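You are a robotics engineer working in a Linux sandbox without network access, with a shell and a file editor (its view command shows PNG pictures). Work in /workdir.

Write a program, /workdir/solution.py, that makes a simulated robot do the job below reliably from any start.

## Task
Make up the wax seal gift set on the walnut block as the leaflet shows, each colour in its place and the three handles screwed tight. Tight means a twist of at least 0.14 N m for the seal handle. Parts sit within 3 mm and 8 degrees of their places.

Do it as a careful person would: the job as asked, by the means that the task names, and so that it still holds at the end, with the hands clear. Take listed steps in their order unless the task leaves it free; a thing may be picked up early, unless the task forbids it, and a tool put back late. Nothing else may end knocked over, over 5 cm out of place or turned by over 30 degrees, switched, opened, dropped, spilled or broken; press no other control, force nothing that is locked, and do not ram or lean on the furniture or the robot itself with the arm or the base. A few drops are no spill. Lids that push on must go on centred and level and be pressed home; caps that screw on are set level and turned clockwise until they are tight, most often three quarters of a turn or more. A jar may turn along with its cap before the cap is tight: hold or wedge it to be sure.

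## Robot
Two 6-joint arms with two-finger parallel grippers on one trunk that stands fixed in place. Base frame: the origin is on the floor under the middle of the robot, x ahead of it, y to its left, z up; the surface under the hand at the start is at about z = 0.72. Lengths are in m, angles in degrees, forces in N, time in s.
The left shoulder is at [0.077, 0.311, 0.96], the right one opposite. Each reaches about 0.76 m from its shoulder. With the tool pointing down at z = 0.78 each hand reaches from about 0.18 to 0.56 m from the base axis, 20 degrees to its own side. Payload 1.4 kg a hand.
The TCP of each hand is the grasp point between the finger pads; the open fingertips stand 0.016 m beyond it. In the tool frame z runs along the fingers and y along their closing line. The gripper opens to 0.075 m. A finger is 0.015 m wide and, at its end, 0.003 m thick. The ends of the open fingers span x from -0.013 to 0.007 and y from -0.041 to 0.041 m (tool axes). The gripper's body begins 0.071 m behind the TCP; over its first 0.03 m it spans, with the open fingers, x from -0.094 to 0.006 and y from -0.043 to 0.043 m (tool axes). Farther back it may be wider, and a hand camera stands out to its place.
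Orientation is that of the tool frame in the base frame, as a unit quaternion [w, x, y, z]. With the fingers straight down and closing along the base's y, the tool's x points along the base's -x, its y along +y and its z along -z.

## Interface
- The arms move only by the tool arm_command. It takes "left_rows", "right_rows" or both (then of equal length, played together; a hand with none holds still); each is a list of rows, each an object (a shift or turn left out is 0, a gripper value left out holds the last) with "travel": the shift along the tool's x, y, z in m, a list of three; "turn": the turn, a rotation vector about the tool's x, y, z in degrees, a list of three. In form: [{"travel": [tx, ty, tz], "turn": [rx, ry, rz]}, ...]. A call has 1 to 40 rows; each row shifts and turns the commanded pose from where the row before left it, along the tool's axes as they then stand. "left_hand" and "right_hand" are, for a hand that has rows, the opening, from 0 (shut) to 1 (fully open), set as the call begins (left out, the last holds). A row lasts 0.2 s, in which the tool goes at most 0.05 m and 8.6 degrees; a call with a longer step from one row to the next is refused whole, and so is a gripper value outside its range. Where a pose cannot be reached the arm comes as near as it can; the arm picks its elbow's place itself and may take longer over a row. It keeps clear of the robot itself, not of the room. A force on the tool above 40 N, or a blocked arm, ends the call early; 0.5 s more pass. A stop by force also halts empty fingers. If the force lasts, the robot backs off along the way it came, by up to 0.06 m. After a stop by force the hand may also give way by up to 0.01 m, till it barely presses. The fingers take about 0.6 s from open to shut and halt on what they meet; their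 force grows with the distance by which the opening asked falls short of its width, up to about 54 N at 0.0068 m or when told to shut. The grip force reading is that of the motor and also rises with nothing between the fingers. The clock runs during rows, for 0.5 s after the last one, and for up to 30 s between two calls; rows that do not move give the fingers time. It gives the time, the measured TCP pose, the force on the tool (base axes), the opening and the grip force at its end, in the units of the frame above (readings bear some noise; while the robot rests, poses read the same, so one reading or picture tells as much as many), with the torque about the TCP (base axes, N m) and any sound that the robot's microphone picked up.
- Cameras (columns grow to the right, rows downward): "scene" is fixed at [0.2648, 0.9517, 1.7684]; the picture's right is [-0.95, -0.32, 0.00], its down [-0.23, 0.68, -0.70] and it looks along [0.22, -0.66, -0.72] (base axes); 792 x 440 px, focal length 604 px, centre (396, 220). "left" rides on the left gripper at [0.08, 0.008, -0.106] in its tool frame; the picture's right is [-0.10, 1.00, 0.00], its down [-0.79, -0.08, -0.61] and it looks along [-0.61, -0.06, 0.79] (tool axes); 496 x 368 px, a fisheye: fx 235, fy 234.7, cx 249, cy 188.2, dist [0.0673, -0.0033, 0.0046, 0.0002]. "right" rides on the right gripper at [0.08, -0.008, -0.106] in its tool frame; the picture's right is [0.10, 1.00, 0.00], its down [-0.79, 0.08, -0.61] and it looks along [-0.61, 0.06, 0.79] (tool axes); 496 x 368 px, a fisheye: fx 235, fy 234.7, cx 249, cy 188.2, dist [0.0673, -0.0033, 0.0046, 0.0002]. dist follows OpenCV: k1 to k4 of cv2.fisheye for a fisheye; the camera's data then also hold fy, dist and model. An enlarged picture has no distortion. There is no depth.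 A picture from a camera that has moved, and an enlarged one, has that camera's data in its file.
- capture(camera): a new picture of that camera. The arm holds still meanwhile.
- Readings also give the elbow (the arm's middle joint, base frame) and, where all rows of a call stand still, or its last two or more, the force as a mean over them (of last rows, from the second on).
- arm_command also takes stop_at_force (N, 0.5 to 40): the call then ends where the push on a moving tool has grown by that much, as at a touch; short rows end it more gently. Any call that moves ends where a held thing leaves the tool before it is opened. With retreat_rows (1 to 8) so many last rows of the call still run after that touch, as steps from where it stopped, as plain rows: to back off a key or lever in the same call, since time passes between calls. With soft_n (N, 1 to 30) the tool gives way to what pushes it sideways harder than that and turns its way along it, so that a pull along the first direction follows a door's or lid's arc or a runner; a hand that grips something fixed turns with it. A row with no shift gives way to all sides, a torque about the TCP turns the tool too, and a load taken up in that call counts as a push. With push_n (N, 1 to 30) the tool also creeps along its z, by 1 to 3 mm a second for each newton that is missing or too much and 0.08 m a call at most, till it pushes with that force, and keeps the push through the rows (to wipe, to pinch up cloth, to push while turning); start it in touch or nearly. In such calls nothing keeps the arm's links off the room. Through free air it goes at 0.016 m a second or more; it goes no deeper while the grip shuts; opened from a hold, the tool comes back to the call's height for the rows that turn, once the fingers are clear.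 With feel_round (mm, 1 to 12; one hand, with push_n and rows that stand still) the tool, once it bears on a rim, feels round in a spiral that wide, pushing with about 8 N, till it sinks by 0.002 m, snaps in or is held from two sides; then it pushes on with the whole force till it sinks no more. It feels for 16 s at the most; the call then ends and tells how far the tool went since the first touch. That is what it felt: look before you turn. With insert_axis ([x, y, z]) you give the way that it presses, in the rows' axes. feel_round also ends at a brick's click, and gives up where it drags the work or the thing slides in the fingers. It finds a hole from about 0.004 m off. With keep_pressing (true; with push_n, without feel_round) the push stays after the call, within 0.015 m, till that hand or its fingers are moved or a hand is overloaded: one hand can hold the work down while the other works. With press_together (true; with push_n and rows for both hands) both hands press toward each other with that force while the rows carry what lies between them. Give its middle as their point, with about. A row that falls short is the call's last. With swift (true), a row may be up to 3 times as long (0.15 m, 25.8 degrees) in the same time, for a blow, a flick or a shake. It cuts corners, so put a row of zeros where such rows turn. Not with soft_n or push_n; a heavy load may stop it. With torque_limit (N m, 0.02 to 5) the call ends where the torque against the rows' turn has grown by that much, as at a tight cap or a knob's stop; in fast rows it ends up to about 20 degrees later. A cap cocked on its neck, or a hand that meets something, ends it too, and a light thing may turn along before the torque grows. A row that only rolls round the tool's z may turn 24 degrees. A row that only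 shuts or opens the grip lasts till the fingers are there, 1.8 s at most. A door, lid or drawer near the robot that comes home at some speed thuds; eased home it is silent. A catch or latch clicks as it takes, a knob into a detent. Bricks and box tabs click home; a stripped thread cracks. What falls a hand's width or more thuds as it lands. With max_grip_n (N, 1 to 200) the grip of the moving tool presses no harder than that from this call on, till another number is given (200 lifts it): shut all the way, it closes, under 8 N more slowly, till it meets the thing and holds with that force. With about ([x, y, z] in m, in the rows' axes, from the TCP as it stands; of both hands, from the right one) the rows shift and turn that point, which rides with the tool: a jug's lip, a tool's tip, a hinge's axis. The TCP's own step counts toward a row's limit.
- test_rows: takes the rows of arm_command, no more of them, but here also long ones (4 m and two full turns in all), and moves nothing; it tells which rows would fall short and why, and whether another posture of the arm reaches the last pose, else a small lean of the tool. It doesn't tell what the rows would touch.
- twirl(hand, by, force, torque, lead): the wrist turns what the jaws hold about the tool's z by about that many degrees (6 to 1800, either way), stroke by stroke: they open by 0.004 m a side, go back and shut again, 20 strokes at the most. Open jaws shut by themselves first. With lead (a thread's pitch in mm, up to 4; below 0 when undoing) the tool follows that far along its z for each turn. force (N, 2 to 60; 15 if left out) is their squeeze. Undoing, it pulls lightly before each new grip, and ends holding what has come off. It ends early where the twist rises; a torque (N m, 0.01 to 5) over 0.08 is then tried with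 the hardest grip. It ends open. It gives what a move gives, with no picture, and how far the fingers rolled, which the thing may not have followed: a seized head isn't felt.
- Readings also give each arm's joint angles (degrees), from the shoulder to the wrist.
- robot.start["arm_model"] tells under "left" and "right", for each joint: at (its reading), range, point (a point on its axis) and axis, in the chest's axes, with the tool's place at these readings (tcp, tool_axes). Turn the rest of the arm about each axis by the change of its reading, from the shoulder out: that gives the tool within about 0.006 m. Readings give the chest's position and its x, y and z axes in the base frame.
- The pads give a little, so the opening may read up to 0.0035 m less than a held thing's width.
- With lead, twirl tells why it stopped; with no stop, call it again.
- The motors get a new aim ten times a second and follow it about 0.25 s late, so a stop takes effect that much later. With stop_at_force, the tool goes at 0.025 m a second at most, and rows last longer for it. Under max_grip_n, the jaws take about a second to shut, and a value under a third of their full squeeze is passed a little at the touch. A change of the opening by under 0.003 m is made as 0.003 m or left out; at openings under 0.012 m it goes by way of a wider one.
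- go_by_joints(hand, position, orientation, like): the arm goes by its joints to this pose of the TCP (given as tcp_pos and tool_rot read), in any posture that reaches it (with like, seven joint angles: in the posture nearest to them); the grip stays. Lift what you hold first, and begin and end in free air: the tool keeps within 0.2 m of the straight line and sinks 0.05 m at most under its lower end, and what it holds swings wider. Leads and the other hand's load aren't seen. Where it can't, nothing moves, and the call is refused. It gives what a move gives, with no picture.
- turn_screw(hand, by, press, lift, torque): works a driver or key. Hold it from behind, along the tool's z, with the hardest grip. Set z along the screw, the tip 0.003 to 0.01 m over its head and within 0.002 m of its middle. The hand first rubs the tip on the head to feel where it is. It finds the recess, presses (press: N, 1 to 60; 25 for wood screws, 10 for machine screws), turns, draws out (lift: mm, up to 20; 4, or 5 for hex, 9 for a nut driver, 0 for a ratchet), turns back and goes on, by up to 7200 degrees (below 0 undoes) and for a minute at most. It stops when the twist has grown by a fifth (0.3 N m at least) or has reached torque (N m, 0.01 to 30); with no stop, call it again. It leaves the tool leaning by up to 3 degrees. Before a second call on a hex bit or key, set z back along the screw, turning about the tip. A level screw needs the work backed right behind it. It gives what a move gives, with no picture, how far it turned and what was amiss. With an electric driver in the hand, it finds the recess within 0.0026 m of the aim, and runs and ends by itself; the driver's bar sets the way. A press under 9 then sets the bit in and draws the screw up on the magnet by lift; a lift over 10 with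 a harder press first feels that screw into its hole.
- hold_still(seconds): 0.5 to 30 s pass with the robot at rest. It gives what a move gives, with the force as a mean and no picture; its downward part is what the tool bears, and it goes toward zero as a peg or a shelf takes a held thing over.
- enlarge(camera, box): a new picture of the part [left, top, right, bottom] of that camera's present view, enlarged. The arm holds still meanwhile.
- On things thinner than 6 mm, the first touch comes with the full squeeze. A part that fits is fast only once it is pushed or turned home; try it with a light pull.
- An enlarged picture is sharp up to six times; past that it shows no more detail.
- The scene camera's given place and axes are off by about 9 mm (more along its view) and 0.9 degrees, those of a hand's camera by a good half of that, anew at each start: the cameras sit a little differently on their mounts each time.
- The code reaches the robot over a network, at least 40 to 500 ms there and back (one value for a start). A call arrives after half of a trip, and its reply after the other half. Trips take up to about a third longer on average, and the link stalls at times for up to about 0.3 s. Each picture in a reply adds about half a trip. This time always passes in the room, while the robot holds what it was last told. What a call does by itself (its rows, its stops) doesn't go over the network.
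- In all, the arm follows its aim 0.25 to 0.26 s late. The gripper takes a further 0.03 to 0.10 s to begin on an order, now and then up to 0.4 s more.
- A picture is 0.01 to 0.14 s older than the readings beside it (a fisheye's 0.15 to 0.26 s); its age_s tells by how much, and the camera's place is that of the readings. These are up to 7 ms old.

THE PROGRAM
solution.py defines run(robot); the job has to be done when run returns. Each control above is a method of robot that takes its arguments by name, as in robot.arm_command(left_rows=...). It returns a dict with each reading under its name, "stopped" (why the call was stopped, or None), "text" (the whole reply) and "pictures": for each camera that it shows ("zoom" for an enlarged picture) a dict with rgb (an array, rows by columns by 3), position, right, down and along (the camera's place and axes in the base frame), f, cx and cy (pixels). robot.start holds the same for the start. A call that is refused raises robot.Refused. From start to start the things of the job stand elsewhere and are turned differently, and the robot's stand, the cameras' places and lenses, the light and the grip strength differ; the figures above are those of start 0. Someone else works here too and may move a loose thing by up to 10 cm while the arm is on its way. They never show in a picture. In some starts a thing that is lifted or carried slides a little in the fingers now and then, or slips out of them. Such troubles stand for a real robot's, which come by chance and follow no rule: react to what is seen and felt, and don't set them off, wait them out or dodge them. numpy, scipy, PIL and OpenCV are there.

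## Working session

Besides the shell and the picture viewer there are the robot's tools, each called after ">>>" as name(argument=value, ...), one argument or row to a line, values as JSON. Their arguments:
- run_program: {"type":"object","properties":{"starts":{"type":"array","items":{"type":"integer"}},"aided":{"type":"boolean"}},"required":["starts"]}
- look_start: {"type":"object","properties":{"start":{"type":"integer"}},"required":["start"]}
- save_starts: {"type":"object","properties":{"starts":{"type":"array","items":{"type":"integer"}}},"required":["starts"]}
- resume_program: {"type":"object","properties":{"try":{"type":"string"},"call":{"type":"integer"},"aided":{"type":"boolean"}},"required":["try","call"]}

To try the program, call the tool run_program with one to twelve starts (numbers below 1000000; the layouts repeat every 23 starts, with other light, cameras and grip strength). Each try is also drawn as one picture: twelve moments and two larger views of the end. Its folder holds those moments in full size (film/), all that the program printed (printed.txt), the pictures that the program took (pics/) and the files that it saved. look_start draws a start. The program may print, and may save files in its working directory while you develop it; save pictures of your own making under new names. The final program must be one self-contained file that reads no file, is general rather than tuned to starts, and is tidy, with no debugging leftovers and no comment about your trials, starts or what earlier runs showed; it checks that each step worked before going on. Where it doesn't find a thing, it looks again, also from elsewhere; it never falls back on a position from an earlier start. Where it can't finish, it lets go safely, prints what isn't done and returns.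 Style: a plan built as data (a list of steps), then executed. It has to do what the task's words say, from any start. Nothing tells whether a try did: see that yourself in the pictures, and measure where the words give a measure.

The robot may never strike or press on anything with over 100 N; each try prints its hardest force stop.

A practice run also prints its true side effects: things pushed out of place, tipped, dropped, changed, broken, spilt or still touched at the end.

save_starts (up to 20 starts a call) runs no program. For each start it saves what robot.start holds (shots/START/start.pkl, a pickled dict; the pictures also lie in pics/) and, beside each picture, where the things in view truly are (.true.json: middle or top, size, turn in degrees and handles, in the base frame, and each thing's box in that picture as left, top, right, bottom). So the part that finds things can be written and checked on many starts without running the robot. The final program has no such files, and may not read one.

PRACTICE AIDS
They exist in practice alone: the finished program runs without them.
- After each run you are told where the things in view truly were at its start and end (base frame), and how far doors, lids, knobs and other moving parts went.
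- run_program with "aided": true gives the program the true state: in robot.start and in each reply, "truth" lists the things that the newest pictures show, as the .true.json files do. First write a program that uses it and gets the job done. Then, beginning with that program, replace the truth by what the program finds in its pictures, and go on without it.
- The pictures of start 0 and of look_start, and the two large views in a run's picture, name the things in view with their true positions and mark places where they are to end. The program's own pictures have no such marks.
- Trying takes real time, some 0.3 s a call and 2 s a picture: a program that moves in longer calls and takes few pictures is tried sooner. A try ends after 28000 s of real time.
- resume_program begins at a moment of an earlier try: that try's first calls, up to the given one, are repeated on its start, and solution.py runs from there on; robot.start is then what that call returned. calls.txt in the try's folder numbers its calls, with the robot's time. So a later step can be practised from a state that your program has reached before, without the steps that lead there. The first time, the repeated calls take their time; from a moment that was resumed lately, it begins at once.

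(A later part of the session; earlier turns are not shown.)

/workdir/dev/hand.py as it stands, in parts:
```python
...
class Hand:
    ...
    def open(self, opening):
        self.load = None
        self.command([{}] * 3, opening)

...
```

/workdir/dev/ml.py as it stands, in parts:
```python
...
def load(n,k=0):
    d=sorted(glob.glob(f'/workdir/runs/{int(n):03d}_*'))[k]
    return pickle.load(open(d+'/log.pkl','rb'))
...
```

```bash
cd /workdir/dev; cat hand.py
```

```text
# ---------------------------------------------------------------- the robot

SIDE = {"left": 1.0, "right": -1.0}
JOINT_RANGE = np.array([[-140, 140], [-88, 118], [16, 175], [-88, 88], [-88, 88], [-118, 118]], float)
UPPER_ARM, FOREARM, ELBOW_KINK, STRETCHED, BENT_ELBOW = 0.264, 0.2523, 13.77, 32, 45
WRIST = np.array([-0.044, 0, -0.1663])
PADS = np.array([-2, 0, 7]) * MM
FULL_OPENING, PAD_GIVE = 0.075, 0.033 * MM


def finger_solids(side):
    """A finger whose pad lies at y = 0, from sections (z, x from, x to, y from, y to)."""
    sections = [(16, -4.3, 5, 0, 2), (14, -6.8, 6.5, 0, 2.7), (-12, -29, 6.5, 0, 7.5), (-53, -80, 6.5, 3.8, 25)]
    corners = [[(x, side * y, z) for x in (a, b) for y in (c, d)] for z, a, b, c, d in sections]
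    return [Solid(np.concatenate(part) * MM) for part in (corners[:3], corners[2:])]


FINGERS = {side: Shape(*finger_solids(side)) for side in (-1, 1)}
PALM = Shape(box((-90, -43, -101), (8, 43, -62)))
BODY = Shape(*PALM.solids, box((55, -28, -135), (106, 28, -92)), prism(polygon(8, 30) - (44, 0), -330, -101))


def tool_pose(p, heading=0.0, lean=0.0):
    """Fingers down, turned to a heading and leaning out along it, with the camera behind."""
    return shift(p) @ turn(Z * heading) @ turn(Y * (180 - lean))


def hub(name):
    return np.array([0.06, 0.3 * SIDE[name], 0.96])


def joint_angles(name, T):
    x, z = T[..., :3, 0], T[..., :3, 2]
    wrist = T[..., :3, 3] + T[..., :3, :3] @ WRIST - hub(name)
    outward = unit(wrist * [1, 1, 0])
    pitch = np.arctan2((z * outward).sum(-1), z[..., 2]) % (2 * np.pi)
    out = (wrist * outward).sum(-1) - 0.02 - 0.074 * np.sin(pitch)
    up = wrist[..., 2] - 0.074 * np.cos(pitch)
    upper, fore = UPPER_ARM, FOREARM
    cosine = (out ** 2 + up ** 2 - upper ** 2 - fore ** 2) / (2 * upper * fore)
    bend = np.arccos(np.clip(cosine, -1, 1))
    shoulder = np.arctan2(out, up) - np.arctan2(fore * np.sin(bend), upper + fore * np.cos(bend))
    elbow = bend + np.radians(ELBOW_KINK)
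    level = np.cos(pitch)[..., None] * outward - np.sin(pitch)[..., None] * Z
    return np.degrees(np.stack([
        np.arctan2(wrist[..., 1], wrist[..., 0]), shoulder, elbow - np.maximum(cosine - 1, 0), pitch - shoulder - elbow,
        np.arcsin(np.clip((z * np.cross(Z, outward)).sum(-1), -1, 1)),
        np.arctan2((np.cross(level, x) * z).sum(-1), (level * x).sum(-1))], -1))


def pose_at(name, angles):
    base, shoulder, elbow, wrist, side, roll = angles
    arm = shift(hub(name)) @ turn(Z * base) @ shift(0.02 * X) @ turn(Y * shoulder)
    arm = arm @ shift(UPPER_ARM * Z) @ turn(Y * (elbow - ELBOW_KINK)) @ shift(FOREARM * Z) @ turn(Y * (wrist + ELBOW_KINK))
    return arm @ shift(0.074 * Z) @ turn(-X * side) @ turn(Z * roll) @ shift(-WRIST)


def bent(name, T, by):
    """Where a tool pose goes when the joints turn on by some degrees."""
    angles = joint_angles(name, T)
    return pose_at(name, angles + by) @ inv(pose_at(name, angles)) @ T


def blend(A, B, part):
    rotation, travel = offset(A, B)
    return nudged(A, rotation * part, travel * part)


def between(A, B, step=0.04, degrees=7.5):
    rotation, travel = offset(A, B)
    count = int(max(1, np.ceil(length(travel) / step), np.ceil(length(rotation) / degrees)))
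    return [blend(A, B, (i + 1) / count) for i in range(count)]


def paced(name, chain, pace):
    """The rows, call by call, that go along a chain of poses with a gentle start and end.

    No joint turns faster than the pace, and the elbow the slower the straighter it is."""
    angles = joint_angles(name, np.array(chain))
    angles[:, 2] = 100 * np.log(np.maximum(angles[:, 2] - ELBOW_KINK, 8))
    turns = abs(np.diff(angles, axis=0)).max(1).clip(0, 60)
    clock, ramp = np.r_[0, np.cumsum(np.maximum(1, turns / pace))], int(min(turns.max(), pace) / 2.5)
    calls = int(np.ceil(clock[-1] / (40 - ramp)))
    ticks = np.arange(int(np.ceil(clock[-1] / calls)) + ramp) + 1
    progress = np.r_[0, np.cumsum(np.tile(np.minimum(ticks, ticks[::-1]).clip(0, ramp + 1), calls))]
    places = np.interp(progress / progress[-1] * clock[-1], clock, range(len(chain)))
    poses = np.array([blend(chain[int(at)], chain[int(np.ceil(at))], at % 1) for at in places])
    rows = [{"travel": S[:3, 3].tolist(), "turn": turn_of(S).tolist()} for S in inv(poses[:-1]) @ poses[1:]]
    return [rows[i:i + len(ticks)] for i in range(0, len(rows), len(ticks))]


class Setback(Exception):
    """A step has not worked."""


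Load = namedtuple("Load", "part hold width")


class Hand:
    """One arm with its camera.

    Its poses are true ones in the block's frame. They follow from the readings by where the robot stands (base),
    what the joints' readings lack (bias) and what the last picture showed beyond that (error)."""

    def __init__(self, robot, name):
        self.robot, self.name, self.reply = robot, name, robot.start
        self.lens = robot.start["pictures"][name]
        self.base, self.bias, self.error = np.eye(4), np.zeros(6), np.zeros((2, 3))
        self.doubt, self.anchors = np.diag([30.0, 30, 30, 5, 3, 3, 3, 3, 3]) ** 2, []
        self.aim, self.load, self.parked = self.reading, None, False
        axes = np.array([self.lens[k] for k in ("right", "down", "along")]).T
        self.mount = inv(self.reading) @ frame(Rotation.from_matrix(axes).as_matrix(), self.lens["position"])

    def read(self, what):
        return self.reply[f"{self.name}_{what}"]

    @property
    def reading(self):
        return frame(Rotation.from_quat(np.roll(self.read("tool_rot"), -1)).as_matrix(), self.read("tcp_pos"))

    @property
    def pose(self):
        return nudged(self.reckoned(), *self.error)

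    @property
    def width(self):
        return self.read("width")

    @property
    def holding(self):
        return self.load is not None and self.width > 3 * MM

    def reckoned(self, more=0):
        return self.base @ bent(self.name, self.reading, self.bias + more)

    def as_read(self, T):
        return bent(self.name, inv(self.base) @ nudged(T, *-self.error), -self.bias)

    def correct(self, tool, vagueness=0, anchor=True):
        """Takes a pose for the true one, as far as it is neither vague nor unlikely.

        An anchor in a new posture also improves base and bias, by a Kalman step."""
        def gap(A, B):
            rotation, travel = offset(A, B)
            return np.r_[travel / MM, rotation]

        reckoned, angles = self.reckoned(), joint_angles(self.name, self.reading)
        H = np.c_[np.eye(6)[:, :3], np.transpose([gap(reckoned, self.reckoned(more)) for more in np.eye(6)])]
        expected = H @ self.doubt @ H.T + np.diag([1.5] * 3 + [0.45] * 3) ** 2
        weights, surprise = inv(expected + vagueness), gap(reckoned, tool)
        if np.any(vagueness) and surprise @ weights @ surprise > 25:
            return
        change = expected @ weights @ gap(self.pose, tool)
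        tool, at_ease = nudged(self.pose, change[3:], change[:3] * MM), length(offset(self.reading, self.aim)[1]) < 4 * MM
        if anchor and at_ease and all(abs(angles - other).max() > 8 for other in self.anchors):
            gain = self.doubt @ H.T @ weights
            step = gain @ surprise
            self.base, self.bias = shift(step[:3] * MM) @ self.base, self.bias + step[3:]
            self.doubt = self.doubt - gain @ H @ self.doubt
            self.anchors.append(angles)
        self.error = np.array(offset(self.reckoned(), tool))

    def outward(self, point):
        """The level way from the shoulder to a point."""
        return (point - apply(self.base, hub(self.name))) * [1, 1, 0]

    def angles(self, T):
        return joint_angles(self.name, inv(self.base) @ T) - self.bias

    def room(self, T):
        """Degrees left to the nearest joint's end or to the robot's body, or mm to the full reach; below zero it is out of reach."""
        angles = self.angles(T)
        inward, bend = -SIDE[self.name] * angles[..., 0], angles[..., 2] - ELBOW_KINK
        body = np.minimum(70 - inward, 170 - angles[..., 2] - np.maximum(inward, 12))
        joints = np.minimum(angles - JOINT_RANGE[:, 0], JOINT_RANGE[:, 1] - angles).min(-1)
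        return np.min([joints, body, 0.0157 * bend * abs(bend) + 2], 0)

    def ease(self, T):
        """How well the elbow is bent, given the wrist. A stretched arm is hard to aim and misjudges forces."""
        angles = self.angles(T)
        return angles[..., 2] - 0.15 * abs(angles[..., 4])

    def gripper(self):
        return [(FINGERS[s], self.pose @ shift(s * Y * self.width / 2)) for s in (-1, 1)] + [(PALM, self.pose)]

    def carried(self):
        return [(self.load.part.form.shape, self.pose @ inv(self.load.hold))] if self.load else []

    def command(self, rows, opening=None, **options):
        if opening is not None:
            options[f"{self.name}_hand"] = float(np.clip(opening / FULL_OPENING, 0, 1))
        self.parked, self.reply = False, self.robot.arm_command(**{f"{self.name}_rows": rows}, **options)
        if self.reply["stopped"]:
            self.aim = self.reading
        if self.load and abs(self.width - self.load.width) > 5 * MM:
            self.load = self.load._replace(width=self.width)
            raise Setback(f"the {self.load.part.name} has slipped")
        if self.reply["stopped"] and "stop_at_force" not in options:
            raise Setback(f"the {self.name} arm was stopped: {self.reply['stopped']}")

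    def settle(self):
        for _ in range(5):
            before = self.reading
            self.command([{}])
            if alike(self.reading, before, 0.4, 0.25):
                return

    def follow(self, poses, pace=10, pressing=False, **options):
        """Leads the tool through poses. In free air, a part of what it then lags behind its aim is made up for."""
        chain = [self.aim]
        for T in poses if len(poses) else [self.pose]:
            chain += between(chain[-1], self.as_read(T), 0.047, 8.2)
        calls, self.aim = paced(self.name, chain, pace), chain[-1]
        for rows in calls:
            self.command(rows, **options)
            if self.reply["stopped"]:
                break
        self.settle()
        if not pressing:
            rotation, travel = offset(self.reading, self.aim)
            self.aim = nudged(self.reading, (0.7 * rotation).clip(-0.6, 0.6), (0.7 * travel).clip(-2 * MM, 2 * MM))

    def move(self, T, step=0.02, **options):
        self.follow(between(self.pose, T, step), **options)

    def shut(self, force):
        self.command([{}] * 3, 0, max_grip_n=force)

    def open(self, opening):
        self.load = None
        self.command([{}] * 3, opening)

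    def arc(self, *vias):
        """Poses from here through some others with the joints turning evenly, within their ranges and the elbow bent."""
        angles, path = self.angles(np.array([self.pose, *vias])), []
        on_way = angles[1:-1]
        on_way[:, 2] = np.maximum(on_way[:, 2], ELBOW_KINK)
        on_way[:, 1:4] += np.outer(np.maximum(BENT_ELBOW - on_way[:, 2], 0), [-0.5, 1, -0.5])
        on_way[:] = on_way.clip(JOINT_RANGE[:, 0] + 5, JOINT_RANGE[:, 1] - 5)
        for first, last in zip(angles, angles[1:]):
            count, excess = 1, 1
            while excess >= 1 and abs(last - first).max() > 0.1:
                count = int(np.ceil(count * excess * 1.01))
                poses = [self.base @ pose_at(self.name, q + self.bias) for q in np.linspace(first, last, count)]
                excess = max(max(length(r) / 8, length(p) / 0.045) for r, p in map(offset, poses, poses[1:]))
                path += poses[1:] * int(excess < 1)
        return path

    def vantages(self, point, distance, aside=0):
        """Poses that show a point above the fingertips, with costs that favour near and steep views."""
        found = []
        for factor, above, lean in product((1, 1.2, 1.45, 1.75), (21, 31), range(-10, 50, 5)):
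            T = tool_pose([0, 0, 0], bearing(self.outward(point)) + aside, lean)
            sight = T @ self.mount @ turn(X * above) @ shift(Z * distance * factor)
            T = shift(point - sight[:3, 3]) @ T
            if self.room(T) > 20:
                found.append((factor / abs(sight[2, 2]) ** 1.5 + 0.03 * above, T))
        return sorted(found, key=lambda f: f[0])

    def look(self, point, radius):
        """An enlarged picture of what lies round a point."""
        local = apply(inv(self.pose @ self.mount), point)
        off_axis = min(np.arctan2(length(local[:2]), local[2]), 1.0)
        bent = off_axis * np.polyval(np.r_[self.lens["dist"][::-1], 1], off_axis ** 2)
        pixel = unit(local[:2]) * bent * self.lens["f"] + [self.lens["cx"], self.lens["cy"]]
        half = np.clip(np.arctan2(radius, length(local)) * self.lens["f"], 40, 110)
        middle = np.clip(pixel, half, np.array(self.lens["rgb"].shape[1::-1]) - half)
        return self.enlarge(np.r_[middle - half, middle + half])

    def enlarge(self, window):
        picture = self.robot.enlarge(camera=self.name, box=[int(v) for v in window])["pictures"]["zoom"]
        return View(picture, self.pose @ self.mount)

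    def calibrate(self):
        """Finds how the camera sits on its mount from where the open fingertips show."""
        view, tool = self.enlarge([149, 130, 349, 330]), self.pose
        dark = np.clip((np.percentile(view.tone[..., 0], 85) - 0.35 - view.tone[..., 0]) / 0.4, 0, 1)
        fingers = Shape(*[Solid(s.corners + side * Y * self.width / 2) for side in FINGERS for s in FINGERS[side].solids])
        roots = [(Shape(box((-90, -80, -101), (8, 80, -35))), tool)]
        T, score = max((fit(view, fingers, tool @ shift(np.array([x, y, 0]) * MM), 0.2, 6, roots, dark, 14, tool, np.zeros(3))
                        for x, y in product(range(-10, 11, 5), repeat=2)), key=lambda f: f[1])
        if score > 0.35:
            self.mount = inv(T @ shift(0.9 * MM * Z)) @ view.pose
        return score > 0.35
```

```bash
cd /workdir/dev; awk '$2>=335 && $2<=392' ../runs/048_start228/trace.txt | cut -c1-230; cat cq.py; python3 cq.py 48 228 right 358 386
```

```text
218  338    anchor right 15 innov [ 0.1 -0.2 -0.2] [ 2.6 -0.   0. ] bias [-0.3 -0.1  0.4  4.1  2.3  0.9] base [495.6 -67.7 751.2]
218  338    board q0.66 [ 0.  -0.3 -0.2] [2.3 0.  0.2]
218  338    see square di 0.74 [-136  -70  -11] t24 TRUE[ 0 -1 -1] t24
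218  338  take right  cost 1.1 w8 open17 lean15 roll6 skew0 room19
221  343    loc q0.58 shown0.19 [ 0.5 -0.   0.2] [ 1.3 -1.7 -0.5]
221  343    see square di 0.66 [-136  -71  -11] t34 TRUE[ 0  0 -1] t24
221  343  take right  cost -0.2 w8 open17 lean15 roll8 skew0 room19
226  350   shut w6.3 g49.9 F [0.0, 0.8, 3.2]
228  352   lag [-0.5 -0.8 -1.4]
229  352    loc q0.51 shown0.31 [ 0.  -0.1  0.1] [ 0.4 -0.5 -0.8]
229  352    anchor right 16 innov [ 0.5 -0.2  0.3] [ 1.7 -2.2 -1.2] bias [-0.3 -0.2  0.3  4.2  2.4  0.9] base [495.3 -67.1 752. ]
229  352    fit square die q0.65 at [-133.3  -68.9   18.8] t22.5 moved [-2.8 11.5 -2.6] [-1.5 -0.7 -1. ] TRUE[0 1 0] t22
229  352  put True [ 36.  -40.   -6.8] r[ -0.  -0. -90.]
232  360    loc q0.61 shown0.25 [-0.1 -0.4  0.2] [-2.6 -0.2 -0.5]
232  360    anchor right 17 innov [-0.1 -0.4  0.2] [-2.6 -0.2 -0.5] bias [-0.3 -0.2  0.3  4.2  2.3  0.9] base [495.8 -67.1 751.7]
232  360    fit square die q0.76 at [ 33.6 -41.7  26.2] t1.0 moved [-0.   0.2  0.2] [-0. -0. -0.] TRUE[ 1 -1 -2] t1
235  363   lag [-0.4 -1.2 -1.6]
236  363    loc q0.44 shown0.21 [ 0.7 -0.9  0.4] [-1.5 -0.7 -0.5]
236  363    fit square die q0.76 at [ 34.5 -41.7   1.8] t0.8 moved [-0.  -0.1 -0.1] [ 0.  0. -0.] TRUE[ 1  0 -1] t1
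238  367   pressed [1.5 1.2 8.3] [ 0.8 -0.5 -0.1] F [-5.2, -2.4, 7.4] M [-0.06, -0.02, 0.01] w6.3
239  367    loc q0.63 shown0.21 [-0.5  0.1 -1. ] [ 0.5 -2.2  2.7]
239  367    fit square die q0.69 at [ 39.2 -41.1   1.6] t3.0 moved [-0.5 -2.6  0.7] [ 0.3 -0.2 -0.2] TRUE[ 0  0 -2] t0
239  367   corner 9.0
242  372   lag [1.5 0.6 0.9]
243  372    loc q0.40 shown0.21 [ 0.2 -0.4  0.6] [-6.9 -1.6 -4.2]
243  372    fit square die q0.79 at [ 30.6 -40.6   1.1] t0.9 moved [ 0.   1.6 -0.2] [-0.2  0.2  0.4] TRUE[ 1  0 -1] t3
245  380   pressed [4.3 2.8 7.8] [ 1.6 -0.7 -0.2] F [-4.2, -2.6, 6.1] M [0.04, 0.01, -0.02] w6.3
246  380    loc q0.55 shown0.21 [ 1.  -0.4 -0.3] [-2.5 -1.2  2.8]
246  380    fit square die q0.80 at [ 39.3 -38.    1.4] t3.4 moved [-2.5 -2.3  0.1] [ 0.4 -0.5 -0.1] TRUE[ 1  0 -2] t1
246  380   corner 9.0
247  383   ! right F [  8.9 -10.1   7.9] stopped in row 5 (right hand): the force on the tool passed its limit at 76 N (the readings are from after the stop); the commanded pose is now the measured one right hand out of reach, app
247  383 SETBACK the right arm was stopped: stopped in row 5 (right hand): the force on the tool passed its limit at 76 N (the readings are from after the stop); the commanded pose is now the measured one
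247  383 RECOVER 
250  388  put False [-169.4 -151.6  -27.5] r[  0.   0. -50.]
"""cq.py RUN START hand lo hi: joint angles at the pictures of a final-build run"""
import sys,glob,json,numpy as np
exec(''.join(open(f'/workdir/dev/{f}.py').read() for f in 'geo vis things hand'.split()))
d='/workdir/runs/%03d_start%s'%(int(sys.argv[1]),sys.argv[2]); name=sys.argv[3]; lo,hi=int(sys.argv[4]),int(sys.argv[5])
L=[l.split() for l in open(d+'/calls.txt')]
F=sorted(glob.glob(d+'/pics/*zoom.json'),key=lambda f:int(f.split('/')[-1].split('_')[0])); C=[int(l[0]) for l in L if 'enlarge' in l[3]]
s=SIDE[name]; M=frame(Rotation.from_matrix(np.array([[-.1*s,1,0],[-.79,-.08*s,-.61],[-.61,-.06*s,.79]]).T).as_matrix(),[.08,.008*s,-.106])
for c,f in list(zip(C[::-1],F[::-1]))[::-1]:
    if lo<=c<=hi:
        j=json.load(open(f)); T=frame(Rotation.from_matrix(np.array([j[k] for k in('right','down','along')]).T).as_matrix(),j['position'])@inv(M)
        print(c,T[:3,3].round(3),'lean %.0f'%angle(T[:3,2],-Z),joint_angles(name,T).round(0))
360 [ 0.483 -0.107  0.817] lean 24 [ 25.  38.  93.  26.   5. -20.]
363 [ 0.482 -0.104  0.796] lean 24 [ 25.  40.  94.  23.   5. -20.]
366 [ 0.481 -0.104  0.785] lean 24 [ 25.  42.  95.  21.   5. -20.]
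370 [ 0.483 -0.104  0.825] lean 24 [ 25.  37.  92.  28.   6. -20.]
373 [ 0.515 -0.14   0.885] lean 15 [20. 46. 60. 58. -2. -2.]
376 [ 0.615 -0.116  0.845] lean 34 [19. 55. 58. 32. -2. -1.]
380 [ 0.645 -0.112  0.798] lean 36 [18. 66. 49. 29. -6. 17.]
```

```bash
cd /workdir/dev; cat plan.py; cat tr.py
```

```text
# ---------------------------------------------------------------- planning

MARGINS = (0, 1, 3, 7, 14)
NARROW_GAP = 3 * MM
HOVER = 45 * MM
SET_DOWN, MAKESHIFT, RAKING = 4.0, 3.0, 14.0


def gripper_points():
    """Points on the gripper, their margins' grades, and how far each moves along y with the opening and the grip."""
    rows = []
    for shape, side in ((FINGERS[-1], -0.5), (FINGERS[1], 0.5), (BODY, 0)):
        grade = 1 + (shape.surface[:, 2] < 4 * MM) + (shape.surface[:, 2] < -25 * MM)
        cells = np.round(shape.surface / np.array([0, 3.5, 7, 18])[grade, None] / MM)
        for i in np.unique(np.c_[cells, grade], axis=0, return_index=True)[1]:
            rows += [(*shape.surface[i], grade[i], side, 0)] + [(*shape.surface[i], 1, 0, side)] * int(grade[i] == 1)
    return np.array(rows)


GRIPPER = gripper_points()


class Obstacles:
    """The things on the table, each layer with a wider margin round them."""

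    def __init__(self, things):
        self.relief = Relief(things, GROUND.heights)
        self.layers = np.array([self.relief.widened(mm).heights + mm * MM for mm in MARGINS])

    def touches(self, points, layer, allowed=0.0):
        return (points[..., 2] + allowed < self.layers[(layer, *self.relief.cells(points))]).any(-1)

    def crowding(self, T, opening, width):
        """A cost for tool poses: 0 with ample room, more as the gripper nears things, infinite where it meets them."""
        points = GRIPPER[:, :3] + Y * (np.outer(opening, GRIPPER[:, 4]) + np.outer(width, GRIPPER[:, 5]))[..., None]
        points = points @ T[:, :3, :3].transpose(0, 2, 1) + T[:, None, :3, 3]
        grade = GRIPPER[:, 3].astype(int)
        near_leaflet = (points[..., 0] - 0.4 * (points[..., 2] - TABLE) - 0.15).max(1).clip(0, 0.1)
        yielding = np.outer((opening - width) * T[:, 2, 1], -GRIPPER[:, 4]).clip(0, 5 * MM)
        return np.where(self.touches(points, 0, 0.5 * MM + yielding), np.inf,
                        3 * self.touches(points, grade) + 0.7 * self.touches(points, grade + 1) + 10 * near_leaflet)

    def effort(self, hand, poses, opening, width):
        """A cost for tool poses that also counts how hard they are to reach."""
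        T = poses.reshape(-1, 4, 4)
        opening, width = (np.broadcast_to(v, poses.shape[:-2]).ravel() for v in (opening, width))
        cost = np.full(len(T), np.inf)
        open_to = np.flatnonzero((T[:, 2, :3] @ BODY.corners.T).min(1) + T[:, 2, 3] > TABLE)
        room = np.minimum(hand.room(T[open_to]) - 8 * abs(T[open_to, 2, 1]), hand.room(hovering(T[open_to], HOVER)) + 3)
        open_to, room = open_to[room > 7], room[room > 7]
        cost[open_to] = np.interp(room, [7, 12, 20, 45], [4, 2, 0.6, 0])
        across = -SIDE[hand.name] * apply(inv(hand.base), T[:, :3, 3])[:, 1]
        cost += np.interp(across, [0.05, 0.15, 0.25], [0, 1, 30])
        cost += np.interp(abs(T[:, 2, 1]), [0, 0.25, 0.5, 0.7, 0.8, 0.95], [0, 0.1, 0.9, 2.9, 8, 25])
        for i in np.array_split(open_to, len(open_to) // 500 + 1):
            cost[i] += self.crowding(T[i], opening[i], width[i])
        return cost.reshape(poses.shape[:-2])

    def risk(self, hand, path, opening):
        """A cost for leading the gripper and its load along a path."""
        points = GRIPPER[:, :3] + Y * (opening * GRIPPER[:, 4:5] + hand.width * GRIPPER[:, 5:6])
        if hand.load:
            points = np.r_[points, apply(inv(hand.load.hold), hand.load.part.form.shape.surface)]
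        poses = np.array([hand.pose] + [T for A, B in zip([hand.pose] + path, path) for T in between(A, B, 0.01, 3)])
        points = points @ poses[:, :3, :3].transpose(0, 2, 1) + poses[:, None, :3, 3]
        return (10 * self.touches(points, 2) + self.touches(points, 4, -15 * MM)).sum() + 0.05 * len(poses)

    def risk_at(self, T, opening):
        return self.touches(apply(T, GRIPPER[:, :3] + Y * opening * GRIPPER[:, 4:].sum(1, keepdims=True)), 4, -15 * MM)

    def is_free(self, spot, radius):
        low, high = (self.relief.cells(spot + d) for d in (-radius, radius))
        return self.relief.heights[low[0]:high[0], low[1]:high[1]].max() < TABLE + MM


def hovering(T, height):
    """Tool poses drawn back upward, without moving toward either finger."""
    closing, back = T[..., :3, 1], T.copy()
    back[..., :3, 3] += height * unit(Z - closing * closing[..., 2:])
    return back


def remote(hands, point):
    return min(length(hand.outward(point)) for hand in hands) > 0.64


@cache
def grips(form):
    """The tool's poses on a part: the ways to hold it, and the ways to take it that lead to them."""
    holds, takes, finger = [], [], FINGERS[1].surface
    for pinch in form.pinches:
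        for lean in pinch.angles:
            local = tool_pose([0, 0, 0], 0, lean) @ shift(-PADS if pinch.depth is None else np.array([-0.5, 0, -12.5]) * MM)
            if pinch.depth is not None:
                x, _, z = apply(local, finger).T
                local = shift(-Z * (z[abs(x) < 13 * MM].min() + pinch.depth * MM)) @ local
            width, cost = pinch.width * MM, pinch.cost + (pinch.depth is not None) * ((lean - 15) / 75) ** 2
            ways = [(0, pinch.gap * MM, 0), (0, NARROW_GAP, 0.8)]
            ways += [(side * skew, NARROW_GAP + skew / 8 * MM, skew / 8) for side in (-1, 1) for skew in pinch.skews]
            for skew, gap, extra in ways:
                askew = turn(X * skew, -Z * (pinch.depth or 0) * MM / 2)
                takes.append((pinch.place @ askew @ local, width + 2 * gap, cost + extra, len(holds)))
            holds.append((pinch.place @ local, width, cost))
    return [np.array(column) for column in zip(*holds)], [np.array(column) for column in zip(*takes)]


Take = namedtuple("Take", "hand grip hold opening width cost makeshift")
Rake = namedtuple("Rake", "hand grip path opening cost")


class Route:
    """How a part gets to its goal: straight, or by being set down on the table and taken anew."""

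    def __init__(self, form, goal, hands, obstacles=None):
        self.form, self.goal, self.hands, self.obstacles = form, goal, hands, obstacles
        (self.holds, self.widths, self.hold_costs), self.takes = grips(form)

    def placing(self, hand, poses, holds, widths):
        """The cost of each hold on the part at each pose, for each of its turns."""
        tools = self.form.turns[:, None] @ holds
        costs = [self.obstacles.effort(hand, T @ tools, widths + 2 * NARROW_GAP, widths) for T in poses.reshape(-1, 4, 4)]
        return np.reshape(costs, poses.shape[:-2] + tools.shape[:2])

    def arriving(self, hand, holds, widths, height=0):
        """The same at the goal. There a poor view counts too, and so does a stretched arm."""
        tools = self.goal @ self.form.turns[:, None] @ holds
        poor_view = np.interp(angle((tools @ hand.mount)[..., :3, 3] - self.goal[:3, 3], Z), *self.form.views)
        stretched = np.interp(hand.ease(tools), [STRETCHED, BENT_ELBOW + 3], [6, 0])
        return self.placing(hand, shift(height * Z) @ self.goal, holds, widths) + poor_view + stretched

    @cached_property
    def stops(self):
        """Poses in which to let go over free spots of the table; the first of each row is where the part settles."""
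        form, stops = self.form, []
        for y in (-0.28, -0.14, 0, 0.14, 0.28):
            spots = [apply(self.hands[0].base, [x, y + aside, 0]) for x in (0.36, 0.32, 0.28) for aside in (0, 0.04, -0.04)]
            spot = next((s for s in spots if self.obstacles.is_free(s, form.shape.radius + 0.025)), None)
            for up, yaw in product(form.rests[:form.stable] if spot is not None else [], range(0, 360, 20)):
                T = attitude(form, up, yaw, spot)
                if all(form.apart(T, row[0]) > 5 or length(T[:2, 3] - row[0][:2, 3]) > 0.1 for row in stops[-36:]):
                    row = [T @ turn(tip * (up is form.rests[0]), form.shape.middle) for tip in [0 * X] + form.tips]
                    stops.append([shift(Z * (TABLE + (3 if i else 0.5) * MM - apply(P, form.shape.corners)[:, 2].min())) @ P
                                  for i, P in enumerate(row)])
        return np.array(stops).reshape(-1, 1 + len(form.tips), 4, 4)

    def letting_go(self, hand, holds, widths):
        tipped = (np.arange(self.stops.shape[1]) > 0)[:, None, None]
        return self.placing(hand, self.stops, holds, widths) + tipped + SET_DOWN

    @cached_property
    def direct(self):
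        return {hand: np.where(self.hold_costs < MAKESHIFT, self.arriving(hand, self.holds, self.widths).min(0), np.inf)
                for hand in self.hands}

    @cached_property
    def onward(self):
        """The cost that remains from each hold, and from each stop."""
        letting = {hand: self.letting_go(hand, self.holds, self.widths).min(2) for hand in self.hands}
        from_hold = dict(self.direct)
        for _ in range(3):
            from_stop = np.min([(letting[hand][:, 0] - SET_DOWN + self.hold_costs + from_hold[hand]).min(1)
                                for hand in self.hands], 0)
            for hand in self.hands:
                by_stop = (letting[hand].min(1) + from_stop[:, None]).min(0, initial=np.inf)
                from_hold[hand] = np.minimum(self.direct[hand], by_stop)
        return from_hold, from_stop

    def take(self, T, surcharge):
        """The best way to take the part where it lies, or to rake it first. surcharge adds to the cost of a hand's poses."""
        poses, openings, costs, hold = self.takes
        on_part = self.form.turns[:, None] @ poses
        taking = {hand: self.obstacles.effort(hand, T @ on_part, openings, self.widths[hold]) + costs
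                  + surcharge(hand, T @ on_part) for hand in self.hands}

        def best(remaining):
            hand = min(self.hands, key=lambda h: (taking[h] + remaining[h][hold]).min())
            total = taking[hand] + remaining[hand][hold]
            k, i = np.unravel_index(total.argmin(), total.shape)
            return total[k, i], Take(hand, on_part[k, i], self.form.turns[k] @ self.holds[hold[i]], openings[i],
                                     self.widths[hold[i]], taking[hand][k, i], self.hold_costs[hold[i]] >= MAKESHIFT)

        total, take = best(self.direct)
        if total > SET_DOWN + 1.5:
            total, take = best(self.onward[0])
        take = take if total < np.inf else take._replace(cost=np.inf)
        if total == np.inf or remote(self.hands, apply(T, self.form.shape.middle)):
            return min(take, self.rake(T, surcharge), key=lambda way: way.cost)
        return take

    def rake(self, T, surcharge):
        """The best way to lay shut fingers flat over the crest of a far part and roll it nearer."""
        surface, relief = apply(T, self.form.shape.surface), Relief([(self.form.shape, T)])
        crest = surface[surface[:, 2] > surface[:, 2].max() - 2 * MM].mean(0)
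        overlaps, fingers, rakes = np.arange(-4, 27, 3) * MM, np.r_[FINGERS[-1].surface, FINGERS[1].surface], []
        for hand, aside, lean, roll in product(self.hands, range(-12, 13, 4), (56, 62, 68, 72), (-90, 90)):
            out = hand.outward(crest)
            flat = tool_pose(crest, bearing(out) + aside, lean) @ turn(Z * roll) @ shift(-16 * MM * Z)
            poses = np.array([shift(unit(out) * overlap) @ flat for overlap in overlaps])
            poses[:, 2, 3] -= [relief.gap(apply(P, fingers)).min() + 8 * MM for P in poses]
            blocked = self.obstacles.touches(surface - unit(out) * (overlaps - overlaps[0])[:, None, None], 4, (MARGINS[4] + 3) * MM)
            costs = RAKING + np.interp(hand.room(poses), [2.5, 15], [1.5, 0], left=np.inf) - overlaps / (6 * MM) + 6 * blocked
            costs += self.obstacles.crowding(poses, *np.zeros((2, len(poses)))) / 2 + abs(unit(out) @ T[:3, 2])
            k = 2 + costs[2:].argmin()
            path = [inv(T) @ shift(unit(out) * (overlaps[i] - overlaps[k])) @ poses[i] for i in range(k, -1, -1)]
            rakes.append(Rake(hand, path[0], path, 0, costs[k] + surcharge(hand, poses[k])))
        return min(rakes, key=lambda r: r.cost)

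    def put(self, hand, hold, width, makeshift):
        """Where to bring the part as it is held: a pose or None, and whether that is the goal, which a makeshift hold rules out."""
        holds, widths = hold[None], np.array([width])
        at_goal = self.arriving(hand, holds, widths, 3 * MM)[:, 0] + (np.inf if makeshift else 0)
        best = at_goal.min(), self.goal @ self.form.turns[at_goal.argmin()], True
        if best[0] > SET_DOWN + 1 and len(self.stops):
            total = self.letting_go(hand, holds, widths)[..., 0] + self.onward[1].clip(0, 50)[:, None, None]
            stop, tip, k = np.unravel_index(total.argmin(), total.shape)
            best = min(best, (total.min(), self.stops[stop, tip] @ self.form.turns[k], False), key=lambda b: b[0])
        return best[1] if best[0] < np.inf else None, best[2]


# ---- development tracing
import pickle, time, base64, traceback
np.set_printoptions(precision=1, suppress=True, linewidth=250)
_T = dict(calls=0, t=0, truth=None, views=[], marks=[], f=open("trace.txt", "w", buffering=1), t0=time.process_time())
def note(*a): print("%3d %4.0f" % (_T["calls"], _T["t"]), *a, file=_T["f"])
def _p(T): return "%s r%s" % (T[:3, 3] * 1000, turn_of(T))
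class Recorder:
    def __init__(s, robot):
        s.robot, s.start, s.Refused = robot, robot.start, robot.Refused
        if RESUME:
            s.start = s.hold_still(seconds=.5)
            s.start["pictures"] = {n: s.capture(camera=n)["pictures"][n] for n in SIDE}
    def __getattr__(s, k):
        def call(**a):
            r = getattr(s.robot, k)(**a); _T["calls"] += 1; _T["t"] = r.get("time_s", _T["t"])
            if "truth" in r: _T["truth"] = [t for t in r["truth"] if "size" in t]
            if k == "arm_command":
                h = "left" if "left_rows" in a else "right"; F = np.array(r[h + "_contact_force"])
                odd = [l for l in r["text"].split("\n") if ":" not in l[:26] or any(w in l.lower() for w in ("sound", "hear", "short", "reach"))]
                odd = [l for l in odd if l.strip() and "joints allow" not in l]
                if r["stopped"] or odd or length(F) > 12: note("  !", h, "F", F, r["stopped"] or "", " | ".join(odd)[:260])
            return r
        return call
def _wrap(cls, name, after=None, before=None):
    f = getattr(cls, name)
    def g(self, *a, **k):
        b = before(self, *a, **k) if before else None
        r = f(self, *a, **k)
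        if after: after(r, b, self, *a, **k)
        return r
    setattr(cls, name, g)
def _view(v, b, h, window):
    v.rec = dict(call=_T["calls"], hand=h.name, window=list(window), pose=v.pose, f=v.f, centre=v.centre, items=[], truth=_T["truth"], reading=h.reading, base=h.base, bias=h.bias, mount=h.mount, width=h.width, joints=h.read("joint angles"), error=h.error, load=h.load and (h.load.part.name, h.load.hold))
    _T["views"].append(v.rec)
_wrap(Hand, "enlarge", _view)
_wrap(Hand, "calibrate", lambda r, b, h: note("calibrate", h.name, r, _p(inv(b) @ h.mount)), lambda h: h.mount)
_localise, _fit = localise, fit
def fit(*a, **k):
    r = _fit(*a, **k); _T["q"] = max(_T.get("q", 0), r[1]); return r
def localise(view, tool, point, placed, blockers):
    _T["q"] = 0; T, shown = _localise(view, tool, point, placed, blockers); r, p = offset(tool, T)
    if _T["q"]: note("   loc q%.2f shown%.2f" % (_T["q"], shown), r, p * 1000)
    view.rec["loc"], view.rec["shown"], view.rec["blockers"], view.rec["point"] = _T["q"], shown, len(blockers), point
    view.rec["placed"] = dict(_T["bench"].placed)
    if shown: view.rec["pose"] = T @ view.rec["mount"]
    return T, shown
_wrap(Bench, "__init__", lambda r, b, s, robot: _T.update(bench=s))
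_orient = orient
def orient(view, tool, *a):
    _T["q"] = 0; r = _orient(view, tool, *a); _T["oriented"] = r and (_T["q"], tool); return r
def _observed(v, b, s, h, *a, **k):
    v.rec["pose"] = v.pose
    if _T.get("oriented"): note("   board q%.2f" % _T["oriented"][0], offset(_T["oriented"][1], h.pose)[0], offset(_T["oriented"][1], h.pose)[1] * 1000)
    _T["oriented"] = None
_wrap(Bench, "observe", _observed)
def _learnt(r, b, h, tool, *a, **k):
    if len(h.anchors) > b[0]: note("   anchor", h.name, len(h.anchors), "innov", b[1][0], b[1][1] * 1000, "bias", h.bias, "base", inv(h.base)[:3, 3] * 1000)
_wrap(Hand, "correct", _learnt, lambda h, tool, *a, **k: (len(h.anchors), offset(h.reckoned(), tool)))
_detect = detect
def detect(view, *a):
    S = _detect(view, *a); view.rec["items"] += [(s.part.name, s.pose, s.score) for s in S]
    note("   see", "; ".join("%s %.2f %s t%.0f" % (s.part.name[:9], s.score, (middle_of(s.part, s.pose) * 1000).round().astype(int), angle(s.pose[:3, 2], Z)) + (" " + _near(s.part, s.pose)) * bool(s.distance < .3 and s.score > .4) for s in S))
    return S
_refit, _astray = refit, astray
def refit(view, part, T, *a, **k):
    r = _refit(view, part, T, *a, **k)
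    view.rec["items"].append((part.name, *r)); d = offset(T @ shift(part.form.shape.middle), r[0] @ shift(part.form.shape.middle))
    note("   fit", part.name, "q%.2f" % r[1], "at", r[0][:3, 3] * 1000, "t%.1f" % angle(r[0][:3, 2], Z), "moved", d[0], d[1] * 1000, _near(part, r[0]))
    return r
_inf = in_fingers
def in_fingers(view, part, *a, **k):
    r = _inf(view, part, *a, **k)
    if r[0] is not view.rec["items"][-1][1]: view.rec["items"].append((part.name, *r)); note("   fit", part.name, "q%.2f" % r[1], "at", r[0][:3, 3] * 1000, "t%.1f" % angle(r[0][:3, 2], Z), "chosen", _near(part, r[0]))
    return r
def astray(*a):
    r = _T["astray"] = _astray(*a); return r
def _near(part, T):
    if not _T["truth"]: return ""
    B = [t for v in _T["views"] for t in v["truth"] or [] if "walnut" in t["name"]]
    if not B: return ""
    o = np.array(B[0]["centre"]) + [0, 0, .01]; c = middle_of(part, T)
    t = min([t for t in _T["truth"] if part.name.split()[-1] in t["name"]], key=lambda t: length(t["centre"] - o - c), default=None)
    return "" if t is None else "TRUE%s t%s" % (((t["centre"] - o - c) * 1000).round().astype(int), t["tilt"])
def _take(k, b, R, T, sur):
    G = T @ k.grip
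    if isinstance(k, Rake): return note(" RAKE", k.hand.name, "cost %.1f n%d lean%.0f room%.0f" % (k.cost, len(k.path), angle(G[:3, 2], -Z), k.hand.room(G)), "at", middle_of(PARTS["pink handle"], T) * 1000)
    note(" take", k.hand.name, "MAKESHIFT" * int(k.makeshift), "cost %.1f w%.0f open%.0f lean%.0f roll%.0f skew%.0f room%.0f" % (k.cost, k.width * 1000, k.opening * 1000, angle(G[:3, 2], -Z), angle(G[:3, 1], Z) - 90, length(offset(k.grip, k.hold)[0]), k.hand.room(G)))
_wrap(Route, "take", _take)
_wrap(Bench, "draw_near", lambda r, *a: note(" DRAWN"))
_wrap(Route, "put", lambda r, *a, **k: note(" put", r[1], r[0] is not None and _p(r[0])))
_wrap(Hand, "shut", lambda r, b, h, f: note("  shut w%.1f g%s" % (h.width * 1000, h.read("finger_force")), "F", h.read("contact_force")))
_wrap(Bench, "sits", lambda r, b, s, v, h, n, *a: note(" sits", n, r, "%.1f" % (_T.get("astray", 0) * 1000)))
_wrap(Bench, "stroke", lambda r, b, s, n, d: note(" stroke", r[0].name, len(r[1]) * 6, "lean%.0f" % angle(r[1][0][:3, 2], -Z)))
_wrap(Bench, "examine", lambda r, b, s, h, n, d: note("  gap %.1f" % ((s.placed[n][2, 3] - s.placed[d][2, 3] - SCREWED_HOME) * 1000), "err", h.error[1] * 1000, "F", h.read("contact_force"), "M", h.read("wrist_torque")))
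def _settled(r, b, h):
    d = length(h.reading[:3, 3] - b[0][:3, 3]) * 1000; _T.setdefault("settles", []).append((_T["calls"] - b[1], d))
    if _T["calls"] - b[1] > 2 or d > 3: note("   settle", h.name, _T["calls"] - b[1], "%.1f" % d, np.array(h.read("joint angles")).round().astype(int))
_wrap(Hand, "settle", _settled, lambda h: (h.reading, _T["calls"]))
_wrap(Hand, "follow", lambda r, b, h, poses, *a, **k: k.get("pressing") and note("  pressed", offset(poses[-1], h.pose)[1] * 1000, offset(poses[-1], h.pose)[0], "F", h.read("contact_force"), "M", h.read("wrist_torque"), "w%.1f" % (h.width * 1000)))
_wrap(Hand, "follow", lambda r, b, h, poses, *a, **k: h.load and len(poses) == 3 and not k and note("  lag", offset(poses[-1], h.pose)[1] * 1000))
_hc = highest_corner
def highest_corner(*a):
    r = _hc(*a); note("  corner %.1f" % (r * 1000)); return r
import sys
_wrap(Bench, "recover", None, lambda s: note("RECOVER", "" if isinstance(sys.exc_info()[1], Setback) else "CRASH " + traceback.format_exc()))
_init = Setback.__init__
def _said(s, *a):
    note("SETBACK", *a); _init(s, *a); _T["setbacks"] = _T.get("setbacks", 0) + 1
    if _T["setbacks"] > LIMIT: raise _Enough
class _Enough(BaseException): pass
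Setback.__init__ = _said
def _state(b):
    return dict(hands=[dict(mount=h.mount, base=h.base, error=h.error, bias=h.bias, doubt=h.doubt, aim=h.aim, anchors=list(h.anchors), parked=h.parked) for h in b.hands], sightings=[(s.part.name, s.pose, s.score, s.distance) for s in b.sightings], placed=dict(b.placed))
_attempt = attempt
def attempt(bench, step, *a, **k):
    i = PLAN.index(step)
    if RESUME:
        S = pickle.loads(base64.b64decode(RESUME))
        if i < S["step"] and not _T.get("resumed"): return True
        if i == S["step"] and not _T.get("resumed"):
            _T["resumed"] = True; _T["calls"] += S["call"]
            for h, d in zip(bench.hands, S["hands"]): h.__dict__.update(d)
            bench.sightings = [Sighting(PARTS[n], *r) for n, *r in S["sightings"]]; bench.placed = S["placed"]
    if STEPS and i not in STEPS: return True
    note("STEP", i, step.aim, "cpu %.0f" % (time.process_time() - _T["t0"])); _T["marks"].append(dict(_state(bench), step=i, call=_T["calls"]))
    return _attempt(bench, step, *a, **k)
_run = run
def run(robot):
    try: _run(Recorder(robot))
    except _Enough: print("dev limit on setbacks")
    except Exception: note("CRASH", traceback.format_exc()); raise
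    finally:
        note("END cpu %.0f rss %d" % (time.process_time() - _T["t0"], __import__("resource").getrusage(0).ru_maxrss / 1024)); pickle.dump(dict(views=_T["views"], marks=_T["marks"], settles=_T.get("settles")), open("log.pkl", "wb"))
```

```bash
cd /workdir/dev; python3 cq.py 48 228 right 228 252; sed -n '228,252p' ../runs/048_start228/calls.txt | cut -c1-400; grep "out of reach" ../runs/048_start228/trace.txt | cut -c1-500; python3 - <<'E'
import pickle,numpy as np
np.set_printoptions(precision=1,suppress=True,linewidth=200)
L=pickle.load(open('/workdir/runs/048_start228/log.pkl','rb'))
for v in L['views']:
    if 228<=v['call']<=256: print(v['call'],v['hand'],v['joints'],v['bias'],v['error'][0],v['error'][1]*1000)
E
```

```text
229 [ 0.37  -0.128  0.807] lean 20 [ 34.  25. 116.  25. -14.  13.]
232 [ 0.551 -0.11   0.811] lean 6 [15. 64. 46. 66.  5. 87.]
236 [ 0.553 -0.11   0.787] lean 6 [15. 67. 45. 64.  5. 87.]
239 [ 0.556 -0.107  0.784] lean 7 [15. 69. 42. 65.  6. 88.]
243 [ 0.556 -0.105  0.787] lean 7 [15. 75. 30. 74.  7. 87.]
246 [ 0.566 -0.102  0.784] lean 8 [14. 77. 28. 73.  8. 88.]
228 352.3 s arm_command
229 352.4 s enlarge
230 359.2 s arm_command
231 360.0 s arm_command
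232 360.1 s enlarge
233 361.8 s arm_command
234 362.6 s arm_command
235 363.4 s arm_command
236 363.5 s enlarge
237 366.3 s arm_command
238 367.1 s arm_command
239 367.1 s enlarge
240 370.5 s arm_command
241 371.3 s arm_command
242 372.1 s arm_command
243 372.2 s enlarge
244 378.8 s arm_command
245 379.6 s arm_command
246 379.6 s enlarge
247 383.4 s arm_command
248 386.1 s arm_command
249 386.9 s arm_command
250 387.6 s arm_command
251 397.4 s arm_command
252 398.1 s arm_command
247  383   ! right F [  8.9 -10.1   7.9] stopped in row 5 (right hand): the force on the tool passed its limit at 76 N (the readings are from after the stop); the commanded pose is now the measured one right hand out of reach, approached as far as the arm can: row 5 (row 5: the arm can't take that pose from this posture; short by 0.004 m and 0.0 degrees) | stopped in row 5 (right hand): the force on the tool passed its limit at 76 N (the readings are from af
229 right [33.9, 25.1, 0.0, 115.7, 24.5, 103.8, 12.7] [-0.3 -0.1  0.4  4.1  2.3  0.9] [ 0.5 -0.   0.2] [ 1.3 -1.7 -0.5]
232 right [14.9, 64.4, 0.0, 45.8, 65.8, 85.1, 86.7] [-0.3 -0.2  0.3  4.2  2.4  0.9] [0. 0. 0.] [0. 0. 0.]
236 right [14.7, 67.5, 0.0, 45.3, 63.8, 84.5, 86.8] [-0.3 -0.2  0.3  4.2  2.3  0.9] [-0.1 -0.4  0.1] [-2.3 -0.1 -0.3]
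239 right [14.7, 69.5, 0.0, 42.1, 65.1, 84.0, 87.5] [-0.3 -0.2  0.3  4.2  2.3  0.9] [ 0.6 -1.2  0.5] [-3.8 -0.8 -0.8]
243 right [14.7, 75.3, 0.0, 30.1, 73.8, 83.2, 87.2] [-0.3 -0.2  0.3  4.2  2.3  0.9] [ 0.1 -1.1 -0.5] [-3.3 -3.   1.9]
246 right [14.5, 76.7, 0.0, 28.2, 72.4, 82.2, 87.5] [-0.3 -0.2  0.3  4.2  2.3  0.9] [ 0.3 -1.5  0.2] [-10.2  -4.6  -2.3]
253 right [7.8, 31.4, 0.0, 111.0, 44.8, 87.2, 40.7] [-0.3 -0.2  0.3  4.2  2.3  0.9] [0. 0. 0.] [0. 0. 0.]
```

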